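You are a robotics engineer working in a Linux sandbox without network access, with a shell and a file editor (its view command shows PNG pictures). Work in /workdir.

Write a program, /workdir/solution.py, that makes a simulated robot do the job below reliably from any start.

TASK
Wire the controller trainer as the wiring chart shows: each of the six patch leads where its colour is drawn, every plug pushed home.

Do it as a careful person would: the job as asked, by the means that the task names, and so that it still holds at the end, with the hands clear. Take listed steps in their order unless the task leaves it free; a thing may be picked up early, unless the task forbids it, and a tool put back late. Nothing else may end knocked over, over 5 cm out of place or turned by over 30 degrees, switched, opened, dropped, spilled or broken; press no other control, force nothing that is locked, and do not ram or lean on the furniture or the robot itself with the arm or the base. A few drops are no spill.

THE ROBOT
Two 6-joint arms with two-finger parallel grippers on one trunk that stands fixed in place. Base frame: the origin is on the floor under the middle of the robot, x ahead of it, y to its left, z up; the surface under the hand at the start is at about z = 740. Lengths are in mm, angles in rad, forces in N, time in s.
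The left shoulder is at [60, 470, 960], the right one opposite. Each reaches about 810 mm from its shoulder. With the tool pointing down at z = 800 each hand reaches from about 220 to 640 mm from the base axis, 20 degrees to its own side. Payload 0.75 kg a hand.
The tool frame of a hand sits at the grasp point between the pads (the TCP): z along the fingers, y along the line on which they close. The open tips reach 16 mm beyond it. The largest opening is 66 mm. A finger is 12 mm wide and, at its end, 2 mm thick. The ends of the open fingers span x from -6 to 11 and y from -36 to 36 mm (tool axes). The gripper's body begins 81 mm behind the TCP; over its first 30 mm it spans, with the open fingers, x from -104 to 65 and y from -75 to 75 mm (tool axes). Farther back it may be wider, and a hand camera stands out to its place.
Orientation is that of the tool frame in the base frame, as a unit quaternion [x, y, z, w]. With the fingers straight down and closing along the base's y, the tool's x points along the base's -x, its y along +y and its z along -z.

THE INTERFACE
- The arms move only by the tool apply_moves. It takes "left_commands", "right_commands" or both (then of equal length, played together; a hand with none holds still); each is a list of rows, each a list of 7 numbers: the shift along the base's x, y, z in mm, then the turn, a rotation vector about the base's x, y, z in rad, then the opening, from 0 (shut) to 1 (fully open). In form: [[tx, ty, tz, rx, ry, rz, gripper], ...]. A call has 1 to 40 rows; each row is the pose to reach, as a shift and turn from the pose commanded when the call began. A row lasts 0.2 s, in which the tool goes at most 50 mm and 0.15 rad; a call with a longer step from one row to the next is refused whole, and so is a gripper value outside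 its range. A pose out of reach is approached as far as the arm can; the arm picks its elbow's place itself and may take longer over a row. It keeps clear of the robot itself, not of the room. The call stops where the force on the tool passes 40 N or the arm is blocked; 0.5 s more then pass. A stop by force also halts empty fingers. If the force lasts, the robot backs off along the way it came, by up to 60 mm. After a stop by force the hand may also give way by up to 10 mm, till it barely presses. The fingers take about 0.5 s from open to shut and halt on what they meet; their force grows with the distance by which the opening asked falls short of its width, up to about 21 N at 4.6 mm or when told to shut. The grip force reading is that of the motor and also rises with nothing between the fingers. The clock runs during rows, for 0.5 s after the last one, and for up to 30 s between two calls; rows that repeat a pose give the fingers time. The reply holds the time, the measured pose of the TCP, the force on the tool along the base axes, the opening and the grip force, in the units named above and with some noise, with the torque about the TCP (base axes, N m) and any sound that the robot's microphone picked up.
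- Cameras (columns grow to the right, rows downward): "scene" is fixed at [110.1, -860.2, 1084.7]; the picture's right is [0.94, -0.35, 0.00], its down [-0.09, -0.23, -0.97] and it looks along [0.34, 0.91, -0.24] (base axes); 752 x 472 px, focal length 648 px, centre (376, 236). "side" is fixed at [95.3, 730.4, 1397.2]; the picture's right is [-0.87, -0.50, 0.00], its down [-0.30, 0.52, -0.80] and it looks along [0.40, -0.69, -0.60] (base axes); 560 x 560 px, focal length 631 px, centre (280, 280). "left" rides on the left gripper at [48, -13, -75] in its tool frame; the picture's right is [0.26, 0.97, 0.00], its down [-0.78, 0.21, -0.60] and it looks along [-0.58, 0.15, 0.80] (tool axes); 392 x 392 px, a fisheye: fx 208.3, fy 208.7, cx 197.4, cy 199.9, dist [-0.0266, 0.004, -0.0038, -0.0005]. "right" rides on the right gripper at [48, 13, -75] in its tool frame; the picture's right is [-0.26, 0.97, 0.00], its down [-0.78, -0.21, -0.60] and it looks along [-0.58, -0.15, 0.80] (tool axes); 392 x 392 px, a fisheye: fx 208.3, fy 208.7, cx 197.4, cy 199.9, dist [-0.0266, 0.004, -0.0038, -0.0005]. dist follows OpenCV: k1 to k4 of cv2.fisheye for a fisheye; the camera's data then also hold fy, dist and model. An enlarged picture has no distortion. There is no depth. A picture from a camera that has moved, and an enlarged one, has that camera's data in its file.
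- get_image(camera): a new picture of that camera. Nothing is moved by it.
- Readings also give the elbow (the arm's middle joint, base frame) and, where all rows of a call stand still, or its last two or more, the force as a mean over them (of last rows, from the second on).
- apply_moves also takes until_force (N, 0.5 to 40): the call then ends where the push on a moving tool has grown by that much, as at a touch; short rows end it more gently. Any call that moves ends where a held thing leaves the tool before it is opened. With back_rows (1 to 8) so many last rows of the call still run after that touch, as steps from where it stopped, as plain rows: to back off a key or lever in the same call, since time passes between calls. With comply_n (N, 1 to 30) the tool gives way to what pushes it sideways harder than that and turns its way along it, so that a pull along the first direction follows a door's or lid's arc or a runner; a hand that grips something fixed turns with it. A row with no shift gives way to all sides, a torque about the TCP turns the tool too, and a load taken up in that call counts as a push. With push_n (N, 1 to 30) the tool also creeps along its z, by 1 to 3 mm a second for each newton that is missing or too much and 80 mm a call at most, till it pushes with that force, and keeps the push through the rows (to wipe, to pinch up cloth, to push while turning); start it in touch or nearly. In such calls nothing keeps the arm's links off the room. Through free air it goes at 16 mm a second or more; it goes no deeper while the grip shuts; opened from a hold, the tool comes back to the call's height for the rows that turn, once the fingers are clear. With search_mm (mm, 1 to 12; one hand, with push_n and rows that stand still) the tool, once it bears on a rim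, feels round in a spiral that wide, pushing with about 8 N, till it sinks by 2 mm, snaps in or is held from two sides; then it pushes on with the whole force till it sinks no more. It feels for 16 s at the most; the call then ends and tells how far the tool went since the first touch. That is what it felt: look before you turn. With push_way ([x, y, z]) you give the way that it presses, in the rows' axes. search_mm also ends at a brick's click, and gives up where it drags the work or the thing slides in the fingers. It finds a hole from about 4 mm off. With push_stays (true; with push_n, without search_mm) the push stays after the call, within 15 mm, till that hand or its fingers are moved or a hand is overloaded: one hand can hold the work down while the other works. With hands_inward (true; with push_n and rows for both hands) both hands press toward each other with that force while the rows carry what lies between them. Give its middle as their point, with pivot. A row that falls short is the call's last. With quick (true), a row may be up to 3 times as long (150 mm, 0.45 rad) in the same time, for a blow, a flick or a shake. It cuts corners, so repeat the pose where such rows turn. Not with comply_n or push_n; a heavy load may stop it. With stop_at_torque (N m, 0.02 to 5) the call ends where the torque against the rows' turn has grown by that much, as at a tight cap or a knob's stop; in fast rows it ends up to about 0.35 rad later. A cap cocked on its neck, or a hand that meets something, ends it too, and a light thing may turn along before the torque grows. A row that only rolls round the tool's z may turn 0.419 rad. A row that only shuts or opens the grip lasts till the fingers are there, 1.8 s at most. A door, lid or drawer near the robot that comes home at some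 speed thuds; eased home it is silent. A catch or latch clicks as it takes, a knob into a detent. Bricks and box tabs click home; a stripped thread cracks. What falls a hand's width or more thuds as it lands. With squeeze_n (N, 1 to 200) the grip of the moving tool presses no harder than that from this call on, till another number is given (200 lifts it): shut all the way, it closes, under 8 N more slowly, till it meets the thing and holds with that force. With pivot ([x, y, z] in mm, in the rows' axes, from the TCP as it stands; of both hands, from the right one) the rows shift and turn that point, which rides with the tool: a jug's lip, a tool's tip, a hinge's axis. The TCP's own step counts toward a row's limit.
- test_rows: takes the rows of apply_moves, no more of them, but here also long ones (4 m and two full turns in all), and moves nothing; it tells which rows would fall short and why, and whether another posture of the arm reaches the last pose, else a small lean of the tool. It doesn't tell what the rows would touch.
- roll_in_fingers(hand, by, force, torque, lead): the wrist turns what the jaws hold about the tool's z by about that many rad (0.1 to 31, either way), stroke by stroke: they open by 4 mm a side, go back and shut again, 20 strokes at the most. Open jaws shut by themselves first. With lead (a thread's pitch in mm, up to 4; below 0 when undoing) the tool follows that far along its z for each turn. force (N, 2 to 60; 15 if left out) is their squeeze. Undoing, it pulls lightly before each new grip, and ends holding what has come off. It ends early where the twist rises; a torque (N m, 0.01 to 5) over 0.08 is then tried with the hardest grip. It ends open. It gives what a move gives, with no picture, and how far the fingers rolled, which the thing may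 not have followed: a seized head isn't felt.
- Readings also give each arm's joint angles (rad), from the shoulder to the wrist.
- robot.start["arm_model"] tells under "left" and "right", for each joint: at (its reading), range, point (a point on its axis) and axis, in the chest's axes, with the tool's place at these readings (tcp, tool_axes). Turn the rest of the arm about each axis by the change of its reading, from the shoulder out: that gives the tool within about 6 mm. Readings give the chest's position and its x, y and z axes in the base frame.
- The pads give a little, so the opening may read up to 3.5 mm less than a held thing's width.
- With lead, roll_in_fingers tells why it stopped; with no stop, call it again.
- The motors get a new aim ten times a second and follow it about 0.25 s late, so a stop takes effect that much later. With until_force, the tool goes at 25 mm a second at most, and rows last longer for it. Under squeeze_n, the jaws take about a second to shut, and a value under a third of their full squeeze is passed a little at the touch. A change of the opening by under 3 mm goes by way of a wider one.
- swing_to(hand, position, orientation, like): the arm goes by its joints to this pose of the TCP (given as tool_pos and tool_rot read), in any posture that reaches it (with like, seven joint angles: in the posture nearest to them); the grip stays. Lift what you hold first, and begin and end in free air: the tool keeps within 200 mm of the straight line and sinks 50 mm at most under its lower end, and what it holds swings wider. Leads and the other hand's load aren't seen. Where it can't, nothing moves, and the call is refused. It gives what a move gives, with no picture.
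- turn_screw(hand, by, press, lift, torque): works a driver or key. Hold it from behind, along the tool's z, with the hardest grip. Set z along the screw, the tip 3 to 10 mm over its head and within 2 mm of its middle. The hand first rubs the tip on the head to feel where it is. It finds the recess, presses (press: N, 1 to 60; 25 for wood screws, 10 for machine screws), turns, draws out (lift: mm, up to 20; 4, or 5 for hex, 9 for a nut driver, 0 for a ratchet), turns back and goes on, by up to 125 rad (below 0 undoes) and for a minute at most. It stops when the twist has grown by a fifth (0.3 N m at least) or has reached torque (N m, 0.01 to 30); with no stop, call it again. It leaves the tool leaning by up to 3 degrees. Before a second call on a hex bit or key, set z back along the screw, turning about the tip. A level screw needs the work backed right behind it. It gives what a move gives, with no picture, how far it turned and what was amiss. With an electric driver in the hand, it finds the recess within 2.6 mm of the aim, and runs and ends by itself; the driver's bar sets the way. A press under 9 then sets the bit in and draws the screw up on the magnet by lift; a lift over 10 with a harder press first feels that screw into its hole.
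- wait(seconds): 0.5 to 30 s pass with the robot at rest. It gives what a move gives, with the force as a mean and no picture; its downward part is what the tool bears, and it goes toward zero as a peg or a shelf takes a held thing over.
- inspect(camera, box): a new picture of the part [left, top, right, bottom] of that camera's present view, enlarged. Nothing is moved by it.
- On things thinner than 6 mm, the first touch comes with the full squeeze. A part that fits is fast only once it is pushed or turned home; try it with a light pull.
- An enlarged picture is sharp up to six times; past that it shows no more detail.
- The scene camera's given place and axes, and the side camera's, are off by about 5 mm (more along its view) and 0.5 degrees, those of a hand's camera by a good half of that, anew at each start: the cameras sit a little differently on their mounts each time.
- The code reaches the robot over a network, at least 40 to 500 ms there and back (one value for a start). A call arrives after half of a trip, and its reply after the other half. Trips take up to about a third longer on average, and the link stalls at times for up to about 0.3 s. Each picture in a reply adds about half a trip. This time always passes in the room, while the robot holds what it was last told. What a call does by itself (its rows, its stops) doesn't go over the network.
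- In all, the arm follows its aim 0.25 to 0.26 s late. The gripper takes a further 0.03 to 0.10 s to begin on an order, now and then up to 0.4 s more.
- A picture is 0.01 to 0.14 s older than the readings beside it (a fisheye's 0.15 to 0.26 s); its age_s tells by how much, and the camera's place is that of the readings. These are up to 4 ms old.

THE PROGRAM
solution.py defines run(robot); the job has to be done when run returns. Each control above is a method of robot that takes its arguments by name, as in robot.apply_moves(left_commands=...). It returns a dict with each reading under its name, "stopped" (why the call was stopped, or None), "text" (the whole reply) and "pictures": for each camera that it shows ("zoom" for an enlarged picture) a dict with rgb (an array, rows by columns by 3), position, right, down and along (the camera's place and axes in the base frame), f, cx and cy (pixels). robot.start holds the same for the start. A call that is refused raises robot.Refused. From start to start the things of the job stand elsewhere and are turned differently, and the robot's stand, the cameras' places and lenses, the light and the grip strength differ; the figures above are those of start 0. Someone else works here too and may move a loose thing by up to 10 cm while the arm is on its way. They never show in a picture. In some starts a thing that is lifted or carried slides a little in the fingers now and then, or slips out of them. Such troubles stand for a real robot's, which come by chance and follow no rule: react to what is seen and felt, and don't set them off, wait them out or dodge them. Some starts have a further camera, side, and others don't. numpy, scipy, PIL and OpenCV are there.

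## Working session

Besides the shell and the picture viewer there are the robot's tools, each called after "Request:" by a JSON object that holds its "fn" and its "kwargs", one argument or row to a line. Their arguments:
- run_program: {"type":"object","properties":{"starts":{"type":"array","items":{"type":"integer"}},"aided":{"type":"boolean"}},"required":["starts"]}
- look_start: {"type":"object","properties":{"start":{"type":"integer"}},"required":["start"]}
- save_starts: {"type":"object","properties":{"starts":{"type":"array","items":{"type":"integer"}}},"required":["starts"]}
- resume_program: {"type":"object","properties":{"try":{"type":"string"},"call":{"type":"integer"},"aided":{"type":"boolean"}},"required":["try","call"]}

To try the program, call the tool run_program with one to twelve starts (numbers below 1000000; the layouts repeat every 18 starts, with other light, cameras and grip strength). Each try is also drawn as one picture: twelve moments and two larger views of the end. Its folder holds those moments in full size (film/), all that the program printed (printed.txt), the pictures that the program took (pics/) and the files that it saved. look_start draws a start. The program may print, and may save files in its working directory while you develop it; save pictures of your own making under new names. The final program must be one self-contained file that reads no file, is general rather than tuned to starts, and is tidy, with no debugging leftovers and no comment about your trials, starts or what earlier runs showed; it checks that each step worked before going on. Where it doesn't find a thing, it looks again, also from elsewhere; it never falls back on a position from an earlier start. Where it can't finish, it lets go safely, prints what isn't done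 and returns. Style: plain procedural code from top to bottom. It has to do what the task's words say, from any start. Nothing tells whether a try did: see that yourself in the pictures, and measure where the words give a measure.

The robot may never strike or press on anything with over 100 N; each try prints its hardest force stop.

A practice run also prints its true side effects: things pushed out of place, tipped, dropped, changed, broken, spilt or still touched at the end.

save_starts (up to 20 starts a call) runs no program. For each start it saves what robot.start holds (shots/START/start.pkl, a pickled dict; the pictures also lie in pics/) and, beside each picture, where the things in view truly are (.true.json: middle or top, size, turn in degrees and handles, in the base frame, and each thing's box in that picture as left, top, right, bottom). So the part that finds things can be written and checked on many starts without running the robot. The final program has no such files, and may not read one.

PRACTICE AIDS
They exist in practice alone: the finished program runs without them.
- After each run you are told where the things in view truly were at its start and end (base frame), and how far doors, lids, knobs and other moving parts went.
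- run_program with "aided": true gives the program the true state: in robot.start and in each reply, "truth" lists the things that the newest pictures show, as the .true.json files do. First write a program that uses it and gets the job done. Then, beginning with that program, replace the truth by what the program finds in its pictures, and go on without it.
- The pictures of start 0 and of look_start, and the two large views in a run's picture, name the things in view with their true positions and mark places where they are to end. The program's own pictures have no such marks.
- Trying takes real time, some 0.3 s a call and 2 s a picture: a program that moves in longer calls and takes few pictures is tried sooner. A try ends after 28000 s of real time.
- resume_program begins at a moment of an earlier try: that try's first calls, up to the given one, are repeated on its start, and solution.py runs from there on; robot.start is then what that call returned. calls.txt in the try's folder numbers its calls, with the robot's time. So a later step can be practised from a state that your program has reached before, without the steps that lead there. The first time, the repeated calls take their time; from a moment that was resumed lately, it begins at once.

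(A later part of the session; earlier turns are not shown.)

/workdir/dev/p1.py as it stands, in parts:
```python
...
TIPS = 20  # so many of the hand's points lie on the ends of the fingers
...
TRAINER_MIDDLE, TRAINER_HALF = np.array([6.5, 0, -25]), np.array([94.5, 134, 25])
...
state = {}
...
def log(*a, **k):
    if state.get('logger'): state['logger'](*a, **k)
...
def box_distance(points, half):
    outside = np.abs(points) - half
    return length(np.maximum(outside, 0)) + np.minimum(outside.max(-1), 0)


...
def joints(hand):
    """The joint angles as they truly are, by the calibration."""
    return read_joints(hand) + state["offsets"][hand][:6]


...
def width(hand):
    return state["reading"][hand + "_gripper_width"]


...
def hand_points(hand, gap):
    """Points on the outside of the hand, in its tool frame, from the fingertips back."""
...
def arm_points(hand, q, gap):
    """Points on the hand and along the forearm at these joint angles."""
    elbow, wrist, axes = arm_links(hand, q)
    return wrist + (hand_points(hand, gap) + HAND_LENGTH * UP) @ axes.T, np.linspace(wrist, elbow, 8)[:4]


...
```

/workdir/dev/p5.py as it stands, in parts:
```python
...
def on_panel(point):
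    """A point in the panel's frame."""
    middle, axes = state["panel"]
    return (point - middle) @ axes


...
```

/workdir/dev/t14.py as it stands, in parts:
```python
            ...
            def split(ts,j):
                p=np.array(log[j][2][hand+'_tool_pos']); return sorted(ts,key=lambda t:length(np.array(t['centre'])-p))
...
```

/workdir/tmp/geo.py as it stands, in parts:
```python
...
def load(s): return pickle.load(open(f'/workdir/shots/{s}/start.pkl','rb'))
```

View /workdir/tmp/a.png

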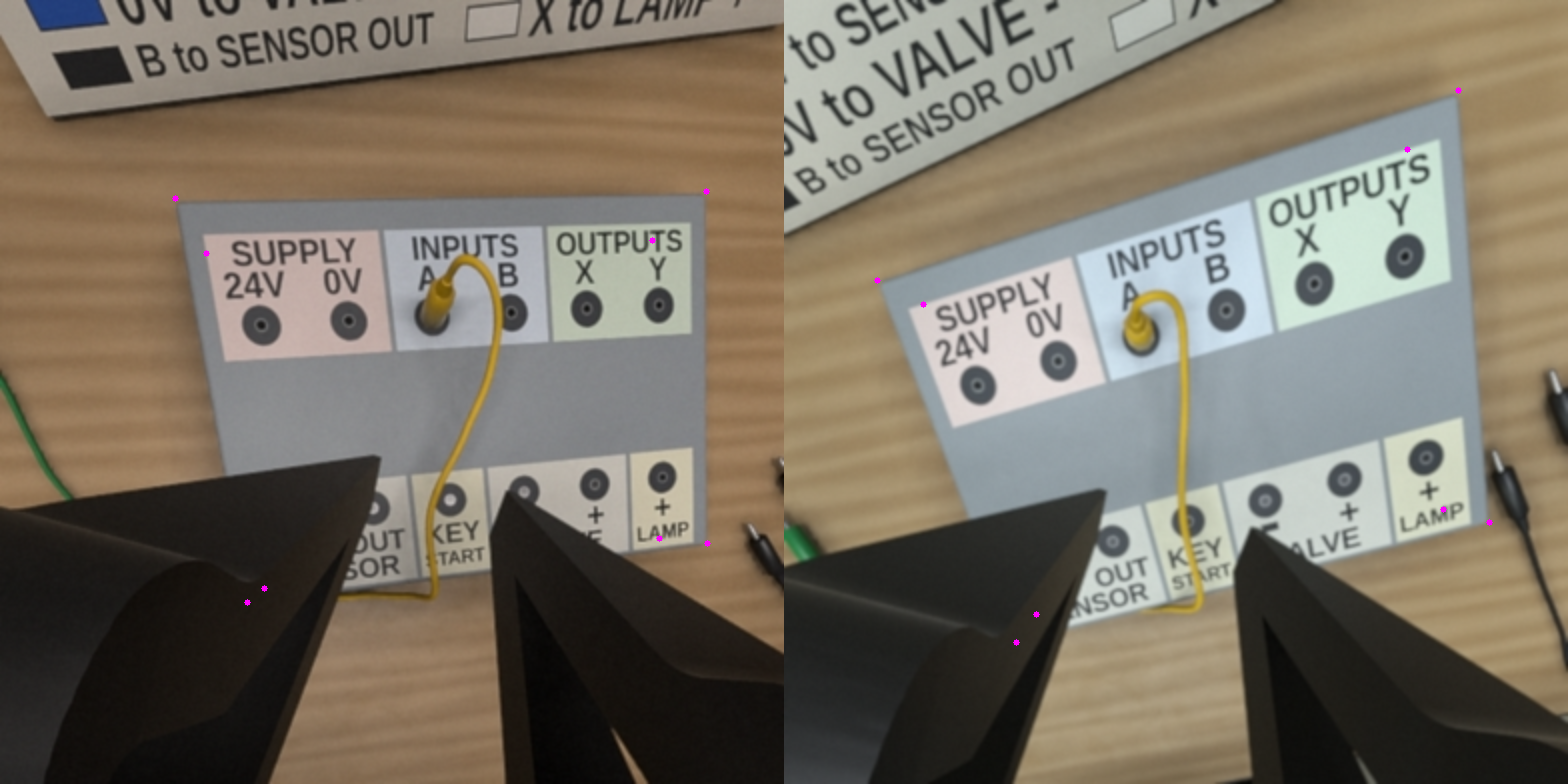

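```bash
cd /workdir/dev; cp bak24/p1.py p1.py; cat > f3.py <<'E'
from p6 import *
import pickle,sys,glob,re
np.set_printoptions(precision=1,suppress=True,linewidth=200)
rows=[]
for run in sorted(glob.glob('/workdir/runs/02[1-4]_start*')):
    try: _,log=pickle.load(open(f'{run}/calls.pkl','rb'))
    except Exception: continue
    sts=sorted(int(f.split('state_')[1][:-4]) for f in glob.glob(run+'/state_*.pkl'))
    for l in open(run+'/log.txt'):
        m=re.match(r'\[(\d+) .*?\] down (\[.*?\])',l)
        if not m: continue
        c=int(m[1]); st=[s for s in sts if s>=c]
        if not st: continue
        state.update(pickle.load(open(f'{run}/state_{st[0]}.pkl','rb')))
        name,kw,r=log[c-1]; h='left' if 'left_commands' in kw else 'right'; state['reading']=r
        pts,_=arm_points(h,joints(h),round(width(h),0)); d=box_distance(on_panel(pts)-TRAINER_MIDDLE,TRAINER_HALF); d[:TIPS]=99; k=d.argmin()
        if d[k]<14: rows.append((d[k],run[-11:],c,h,hand_points(h,round(width(h),0))[k].round().tolist(),on_panel(pts[k]).round().tolist(),m[2],r[h+'_ft_force'],width(h),bool(r.get('stopped'))))
for r in sorted(rows): print(round(r[0],1),*r[1:])
E
python f3.py
```

```text
1.7 024_start58 401 left [-103.0, -21.0, -93.0] [82.0, 133.0, 2.0] [-0.   1.1 -1.4] [1.7, -1.0, 0.0] 25.9 False
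1.9 023_start49 187 left [-19.0, 30.0, -35.0] [102.0, 115.0, 1.0] [ 1.6 -0.7 -0.4] [-5.4, 4.2, 0.9] 26.0 False
2.0 024_start58 690 right [-103.0, -21.0, -93.0] [-4.0, -99.0, 2.0] [ 0.9 -0.4 -2.5] [-2.3, -2.3, 0.3] 25.9 False
2.1 023_start47 646 right [-103.0, 0.0, -93.0] [-61.0, -132.0, 2.0] [-1.   0.2  0.3] [-3.4, -2.4, 1.2] 26.5 False
2.2 023_start36 506 right [-10.0, 21.0, -6.0] [-90.0, -119.0, -22.0] [ 0.6 -2.2  0.5] [-3.4, 0.1, 1.8] 25.9 False
2.2 024_start55 141 left [18.0, 24.0, -18.0] [-15.0, 136.0, -0.0] [-0.6 -4.1  7.7] [-0.8, 1.9, 1.6] 22.7 False
2.4 024_start62 290 right [20.0, -28.0, -26.0] [63.0, -136.0, -2.0] [-1.6 -0.1 -0. ] [-0.3, -0.8, 0.4] 25.8 False
2.9 024_start66 182 right [-118.0, 21.0, -123.0] [-91.0, -90.0, -19.0] [ 0.2 -0.1 -1.2] [-0.4, -1.3, 0.0] 25.8 False
3.1 024_start71 285 left [-103.0, -21.0, -93.0] [-91.0, 26.0, -8.0] [ 0.3  0.3 -0.3] [1.2, -1.5, -0.9] 19.8 False
4.1 023_start42 502 right [-103.0, -21.0, -93.0] [-0.0, -92.0, 4.0] [-0.1 -0.6  0.4] [-3.2, -1.5, 1.5] 25.9 False
4.5 023_start44 160 left [15.0, -18.0, -6.0] [-19.0, 138.0, -16.0] [ 1.5  1.8 -1.5] [-0.3, 3.7, 1.1] 19.5 False
4.5 023_start47 812 left [-85.0, 21.0, -102.0] [-92.0, 121.0, -10.0] [-0.1 -0.1 -0.3] [-5.4, 6.2, 1.8] 26.2 False
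4.5 024_start63 247 right [20.0, 24.0, -26.0] [38.0, -138.0, 1.0] [ 3.5 -0.9  3.6] [-7.8, -13.1, 10.8] 20.3 False
4.9 023_start52 207 right [19.0, 23.0, -22.0] [66.0, -139.0, -2.0] [ 3.1 -1.9  1. ] [-0.4, -5.6, 3.0] 19.3 False
4.9 024_start58 128 left [19.0, -25.0, -22.0] [84.0, 139.0, -2.0] [ 0.1  0.3 -0.7] [0.6, 0.1, -1.1] 22.7 False
5.4 023_start36 486 right [-10.0, 17.0, -6.0] [-76.0, -139.0, -15.0] [-3.5  2.3  3.9] [-2.0, -13.3, 8.9] 17.6 False
5.4 024_start70 224 right [19.0, 23.0, -22.0] [67.0, -139.0, -2.0] [ 3.5 -2.2  0.3] [-0.1, -4.9, 3.7] 19.1 False
5.4 023_start51 188 right [15.0, 20.0, -6.0] [89.0, -139.0, -2.0] [ 1.1  1.6 15.8] [-4.0, -1.9, 0.7] 22.9 False
5.6 023_start51 208 right [19.0, 23.0, -22.0] [74.0, -140.0, -1.0] [ 4.7 -0.8  5.5] [-7.6, -17.3, 18.2] 20.3 False
5.6 023_start49 210 left [-24.0, 31.0, -46.0] [-92.0, 138.0, -16.0] [ 5.8 -0.6 -0.1] [-14.7, 9.5, 8.7] 23.5 False
5.7 023_start50 320 right [-23.0, 75.0, -77.0] [63.0, -95.0, 6.0] [-0.8  0.3 -0.2] [-2.4, -1.5, 2.8] 19.6 False
5.7 024_start55 162 left [-16.0, 24.0, -26.0] [-33.0, 139.0, 2.0] [3.3 1.1 4.1] [-3.4, 13.9, 13.9] 20.4 False
5.8 023_start44 140 left [18.0, -21.0, -18.0] [-30.0, 140.0, -6.0] [4.7 2.5 1.9] [-2.6, 12.1, 7.5] 18.5 False
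5.9 023_start37 107 left [18.0, -22.0, -18.0] [-22.0, 140.0, 1.0] [4.3 1.2 6.8] [-6.2, 19.2, 23.8] 19.1 False
5.9 023_start44 117 left [-14.0, 22.0, -18.0] [-28.0, 140.0, -7.0] [2.7 1.8 0.4] [-3.2, 8.9, 5.6] 18.7 False
6.3 023_start37 992 right [15.0, 20.0, -6.0] [28.0, -140.0, -16.0] [-1.   0.2  0.7] [-5.1, -3.8, 1.1] 22.9 False
6.4 023_start51 226 right [16.0, -21.0, -10.0] [99.0, -140.0, 2.0] [ 7.9  4.5 20.6] [-4.2, -2.2, 0.2] 22.9 False
6.4 023_start42 393 left [-103.0, 0.0, -93.0] [2.0, 130.0, 6.0] [ 1.4 -0.7 -0.7] [-1.5, 1.2, 1.8] 26.2 False
6.4 023_start52 107 left [19.0, -25.0, -22.0] [67.0, 140.0, 0.0] [-0.1 -0.4  1.4] [-4.5, 1.3, 1.2] 23.0 False
6.4 023_start37 124 left [20.0, -24.0, -26.0] [-46.0, 140.0, -0.0] [ 0.9  0.6 -1.4] [-0.9, 2.3, 0.9] 19.3 False
6.5 023_start36 467 right [-10.0, -18.0, -6.0] [-92.0, -139.0, -8.0] [-1.9  6.8 15.2] [-10.5, -16.5, 16.7] 19.4 False
6.6 024_start62 151 left [-18.0, 26.0, -31.0] [-93.0, 138.0, -3.0] [-15.6   2.9  14.9] [-0.8, 1.8, 0.1] 21.1 True
6.7 024_start70 373 left [-85.0, 21.0, -102.0] [-94.0, 98.0, 3.0] [-0.1  0.2 -0.7] [-1.7, 0.7, 3.5] 26.1 False
6.8 023_start44 519 left [-16.0, 24.0, -26.0] [-95.0, 110.0, 1.0] [ 0.1 -1.  -1.3] [-2.2, 3.6, 0.2] 19.8 False
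6.9 024_start62 418 left [19.0, -24.0, -22.0] [-95.0, 124.0, -0.0] [-1.6  1.   1.1] [-4.5, 0.8, 3.1] 22.1 False
6.9 023_start50 132 left [-19.0, 28.0, -35.0] [-88.0, 141.0, 1.0] [-5.6 -0.  22. ] [-14.8, 15.2, 18.8] 21.2 False
6.9 024_start54 552 right [-26.0, -34.0, -62.0] [-72.0, -141.0, 2.0] [-0.4  0.2  0.3] [-1.4, -0.2, 4.9] 26.2 False
6.9 024_start62 131 left [-14.0, 22.0, -18.0] [-15.0, 141.0, -1.0] [1.7 1.  1.5] [-0.9, 3.5, -0.1] 19.4 False
7.0 024_start57 238 left [-28.0, -34.0, -58.0] [-95.0, -92.0, -7.0] [0.8 1.9 1.5] [-1.7, 2.3, 6.7] 25.9 False
7.1 024_start68 694 left [-103.0, 21.0, -93.0] [-95.0, 103.0, -7.0] [ 1.   0.1 -0.3] [0.4, -1.1, -1.9] 22.7 False
7.1 023_start43 115 left [-15.0, 24.0, -22.0] [58.0, 141.0, -0.0] [ 1.1  0.9 -1.2] [0.8, 2.1, 2.3] 22.4 False
7.2 024_start55 121 left [15.0, 20.0, -6.0] [-18.0, 140.0, 5.0] [ 0.5  4.2 22.2] [2.7, -3.5, -2.8] 23.0 False
7.3 024_start63 122 left [-18.0, 27.0, -31.0] [96.0, 141.0, 2.0] [-0.1  0.2 -1.1] [0.4, 0.2, 3.4] 23.0 False
7.4 024_start68 209 right [25.0, -28.0, -41.0] [12.0, -141.0, 2.0] [ 2.6 -2.1  0.8] [0.6, -2.6, 5.5] 19.5 False
7.4 023_start50 278 right [-21.0, 26.0, -41.0] [18.0, -139.0, 6.0] [-0.3  2.1  4.6] [-3.3, -14.3, 15.1] 15.6 False
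7.5 024_start54 127 left [-26.0, 32.0, -52.0] [-71.0, 138.0, 6.0] [0.7 0.5 0.4] [-2.7, 3.3, 3.3] 23.3 False
7.6 023_start51 110 left [-24.0, 32.0, -46.0] [108.0, 112.0, 3.0] [ 0.2  0.9 -1.7] [-2.1, 0.3, 1.2] 25.9 False
7.8 023_start41 829 right [-19.0, 27.0, -35.0] [94.0, -142.0, -11.0] [-1.6  3.7  3.7] [-9.1, -17.5, 7.4] 20.4 False
7.8 024_start68 123 left [-19.0, 28.0, -35.0] [60.0, 142.0, -8.0] [ 0.2 -0.8  0.8] [-2.9, 3.8, 0.4] 23.0 False
8.0 024_start56 153 left [-16.0, 26.0, -26.0] [-95.0, 137.0, -22.0] [-2.6  3.3  3.1] [-21.8, 7.1, 9.1] 23.2 False
8.0 024_start57 86 left [-26.0, 33.0, -52.0] [-91.0, 142.0, -11.0] [ 0.3 -1.6  0.3] [-1.5, 0.7, 0.5] 25.9 False
8.0 023_start50 154 right [-24.0, 32.0, -46.0] [-94.0, 139.0, -1.0] [-0.4  4.  14.3] [-2.9, -1.5, 0.0] 25.4 False
8.0 023_start37 1016 right [15.0, 21.0, -6.0] [50.0, -142.0, -18.0] [-0.3 -2.   3.1] [2.5, -0.3, 4.2] 25.9 False
8.1 023_start43 212 right [-21.0, -30.0, -41.0] [31.0, -142.0, -0.0] [ 0.6 -1.3 -1.1] [-2.7, -1.7, 0.7] 22.8 False
8.1 024_start70 140 left [-28.0, 34.0, -58.0] [-94.0, 140.0, -8.0] [ 0.2  0.1 -0.3] [-0.3, -0.6, -1.3] 26.3 False
8.2 023_start52 170 right [-118.0, -21.0, -123.0] [-76.0, -142.0, -12.0] [0.3 0.2 0.7] [-2.5, -1.8, 1.0] 26.0 False
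8.2 023_start50 112 left [-19.0, 28.0, -35.0] [61.0, 142.0, -7.0] [ 0.8 -0.8  0.6] [-3.1, 3.0, 1.1] 23.2 False
8.2 023_start50 299 right [-21.0, -26.0, -41.0] [-18.0, -140.0, 6.0] [-2.   0.8  6.4] [-6.8, -7.3, 14.6] 16.8 False
8.5 023_start49 299 right [-18.0, -27.0, -31.0] [-30.0, -142.0, 3.0] [-0.3  1.2 -0.4] [-1.4, -0.6, 0.0] 22.8 False
8.6 024_start64 143 left [-19.0, 30.0, -35.0] [-94.0, 141.0, -4.0] [-4.1  4.8 17.1] [0.2, -1.0, -1.1] 24.6 True
8.6 023_start41 233 right [-23.0, -75.0, -77.0] [22.0, -111.0, 9.0] [ 0.6  0.6 -0.7] [3.8, 2.0, 4.2] 26.0 False
8.9 023_start37 1035 right [-16.0, -28.0, -26.0] [57.0, -143.0, 0.0] [-1.  -1.3  0.9] [-2.5, -1.0, 1.6] 25.8 False
8.9 023_start36 237 left [-118.0, -21.0, -123.0] [-93.0, 55.0, 7.0] [-0.2  0.2 -0.9] [-1.2, 2.3, 0.5] 23.0 False
9.0 024_start70 120 left [-15.0, 25.0, -22.0] [72.0, 143.0, -1.0] [-0.  -0.7 -0.5] [-4.0, 1.1, 0.3] 22.8 False
9.1 023_start51 350 right [-23.0, -75.0, -77.0] [-68.0, -78.0, 9.0] [-0.7  0.3 -0. ] [-1.5, -2.9, 2.6] 26.1 False
9.1 024_start71 329 left [-21.0, -28.0, -41.0] [-97.0, -69.0, 1.0] [ 4.4 -2.5  9.4] [-13.2, 8.2, 15.4] 21.2 False
9.2 023_start50 851 left [-103.0, 21.0, -93.0] [-95.0, 124.0, 6.0] [ 0.3 -0.9  0.2] [-1.8, 1.6, 6.6] 24.4 False
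9.2 024_start58 768 left [-103.0, -21.0, -93.0] [-81.0, -74.0, 9.0] [-1.5  0.4 -2.4] [-0.2, -0.1, -0.4] 22.7 False
9.3 023_start42 271 left [-28.0, -32.0, -58.0] [-96.0, -92.0, 4.0] [ 0.3 -0.5 -0.2] [1.2, 0.7, 0.6] 22.9 False
9.4 024_start55 424 left [-118.0, 21.0, -123.0] [-9.0, 143.0, -13.0] [-0.   0.1 -1.8] [-0.1, -0.5, -0.1] 26.3 False
9.5 024_start70 185 right [-118.0, -21.0, -123.0] [-76.0, -143.0, -12.0] [ 0.5  0.4 -0.5] [-2.5, -0.8, 2.8] 26.3 False
9.8 024_start71 225 right [15.0, -21.0, -6.0] [-98.0, -105.0, -20.0] [0.  0.5 1.3] [0.7, 2.3, -0.9] 25.9 False
9.8 023_start44 351 right [-16.0, -28.0, -26.0] [-97.0, -137.0, -24.0] [ 0.7 -1.3 -1.4] [-1.1, -1.0, 0.9] 26.5 False
9.9 023_start39 581 right [-85.0, -21.0, -102.0] [-95.0, -141.0, -10.0] [ 0.3 -1.2 -0.8] [0.4, -0.8, 2.2] 25.9 False
10.1 024_start64 298 left [-118.0, -21.0, -123.0] [-96.0, 43.0, 7.0] [0.3 0.6 0.9] [-2.0, 4.0, -0.4] 22.8 False
10.2 023_start44 201 right [-23.0, 75.0, -77.0] [-67.0, 9.0, 10.0] [-0.3 -0.1 -1.1] [-0.7, -1.2, 0.7] 26.0 False
10.2 024_start71 348 right [18.0, -24.0, -18.0] [-98.0, -104.0, -4.0] [-0.6  0.8  1. ] [-2.2, -3.8, -0.5] 23.0 False
10.5 023_start39 75 left [-26.0, 33.0, -52.0] [-90.0, 144.0, -10.0] [-0.9  1.4  0.1] [-0.5, 2.3, 2.4] 26.1 False
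10.8 023_start50 468 right [-85.0, 21.0, -102.0] [-99.0, 120.0, -10.0] [ 1.6 -1.3  0.5] [1.7, -1.9, 2.2] 26.0 False
10.9 023_start52 951 right [-23.0, -60.0, -77.0] [-78.0, -119.0, 11.0] [-1.2  0.4  0.2] [-2.7, -2.0, 3.7] 26.0 False
11.0 023_start43 135 left [-19.0, 30.0, -35.0] [-94.0, 143.0, -21.0] [ 0.  -0.  -0.9] [-3.7, 2.1, 5.5] 26.0 False
11.2 023_start41 100 right [-23.0, 75.0, -77.0] [-69.0, 122.0, 11.0] [ 0.5 -1.9  1.2] [0.0, -0.7, 1.3] 20.0 False
11.3 024_start66 994 right [-24.0, -32.0, -46.0] [-37.0, -142.0, 8.0] [-1.2 -1.  -2.5] [-1.2, -0.9, -0.1] 25.8 False
11.5 024_start66 266 right [-18.0, 27.0, -31.0] [-4.0, -145.0, 4.0] [ 1.  -0.6 -0.1] [-2.3, -0.8, 0.5] 22.8 False
11.9 024_start64 84 left [-23.0, 75.0, -77.0] [-30.0, 142.0, 9.0] [ 0.9 -0.5  0.2] [-0.3, -1.1, 0.4] 26.0 False
12.1 023_start43 77 left [-23.0, 75.0, -77.0] [-60.0, 142.0, 9.0] [ 1.  -0.5  0.3] [-0.7, 0.1, 0.1] 26.0 False
12.3 024_start57 360 left [-118.0, 21.0, -123.0] [-87.0, 139.0, 11.0] [ 0.7  0.2 -0.2] [-1.9, 1.2, 0.2] 25.9 False
12.4 024_start55 623 left [-19.0, -27.0, -35.0] [-100.0, -133.0, 4.0] [2.3 1.2 1.6] [-0.8, 2.8, 4.6] 19.9 False
12.4 024_start63 398 left [-103.0, 21.0, -93.0] [9.0, 146.0, 1.0] [ 1.  -1.3  0.2] [0.7, -0.8, 0.0] 25.7 False
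12.7 024_start64 277 right [15.0, 21.0, -6.0] [-72.0, -147.0, -22.0] [-1.   0.5 -0.8] [-0.4, -1.2, 0.0] 25.8 False
12.9 024_start58 87 left [-23.0, 75.0, -77.0] [-21.0, 144.0, 8.0] [-0.9  0.4 -1.1] [-1.6, 0.7, 0.3] 25.9 False
12.9 024_start64 123 left [-15.0, 25.0, -22.0] [83.0, 147.0, -1.0] [-0.7 -0.5 -1.1] [-3.4, 0.7, 1.4] 22.8 False
13.0 024_start68 465 right [23.0, 30.0, -35.0] [108.0, -145.0, 2.0] [-0.3 -0.2  0.7] [-7.9, -3.3, 4.4] 25.3 False
13.0 023_start47 268 right [-118.0, -21.0, -123.0] [-98.0, 52.0, 8.0] [ 0.1 -1.1 -0.4] [-1.9, -3.1, 1.8] 23.2 False
13.3 023_start36 526 right [-23.0, 75.0, -77.0] [-47.0, -141.0, 11.0] [0.6 0.7 0.1] [-3.6, -1.4, 1.9] 25.9 False
13.3 024_start62 485 left [-85.0, 21.0, -102.0] [-95.0, 145.0, -13.0] [-0.2 -0.4  1.3] [-2.3, 2.4, 1.5] 25.8 False
13.3 024_start66 721 right [-23.0, 60.0, -77.0] [-88.0, 55.0, 13.0] [ 0.1  1.6 -1.2] [-1.0, -2.0, 2.0] 22.8 False
13.3 024_start62 191 right [-23.0, 75.0, -77.0] [-74.0, 1.0, 13.0] [ 0.1 -0.9  0.2] [-1.2, -0.6, 0.7] 25.8 False
13.3 023_start52 379 left [-85.0, 21.0, -102.0] [-101.0, 93.0, -10.0] [1.  0.1 0.3] [-4.9, 4.3, 5.2] 25.8 False
13.4 024_start68 358 right [-103.0, 21.0, -93.0] [-101.0, 87.0, -24.0] [1.3 0.  1.5] [-2.5, -5.7, 3.9] 23.0 False
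13.6 024_start55 183 left [-23.0, 75.0, -77.0] [48.0, 124.0, 14.0] [ 0.   1.  -1.8] [-0.1, 0.1, 2.0] 25.8 False
13.6 023_start41 504 right [-18.0, 27.0, -31.0] [-28.0, -147.0, 4.0] [ 0.5  0.1 -0.5] [-2.6, -1.2, 0.5] 22.8 False
13.8 023_start47 132 right [-23.0, 60.0, -77.0] [-84.0, 17.0, 14.0] [-0.2 -0.  -1.3] [-0.2, -0.1, 0.2] 25.9 False
14.0 023_start42 108 left [19.0, -25.0, -22.0] [77.0, 148.0, -1.0] [ 2.  -0.6 -0.9] [1.2, 0.8, 2.4] 23.0 False
```

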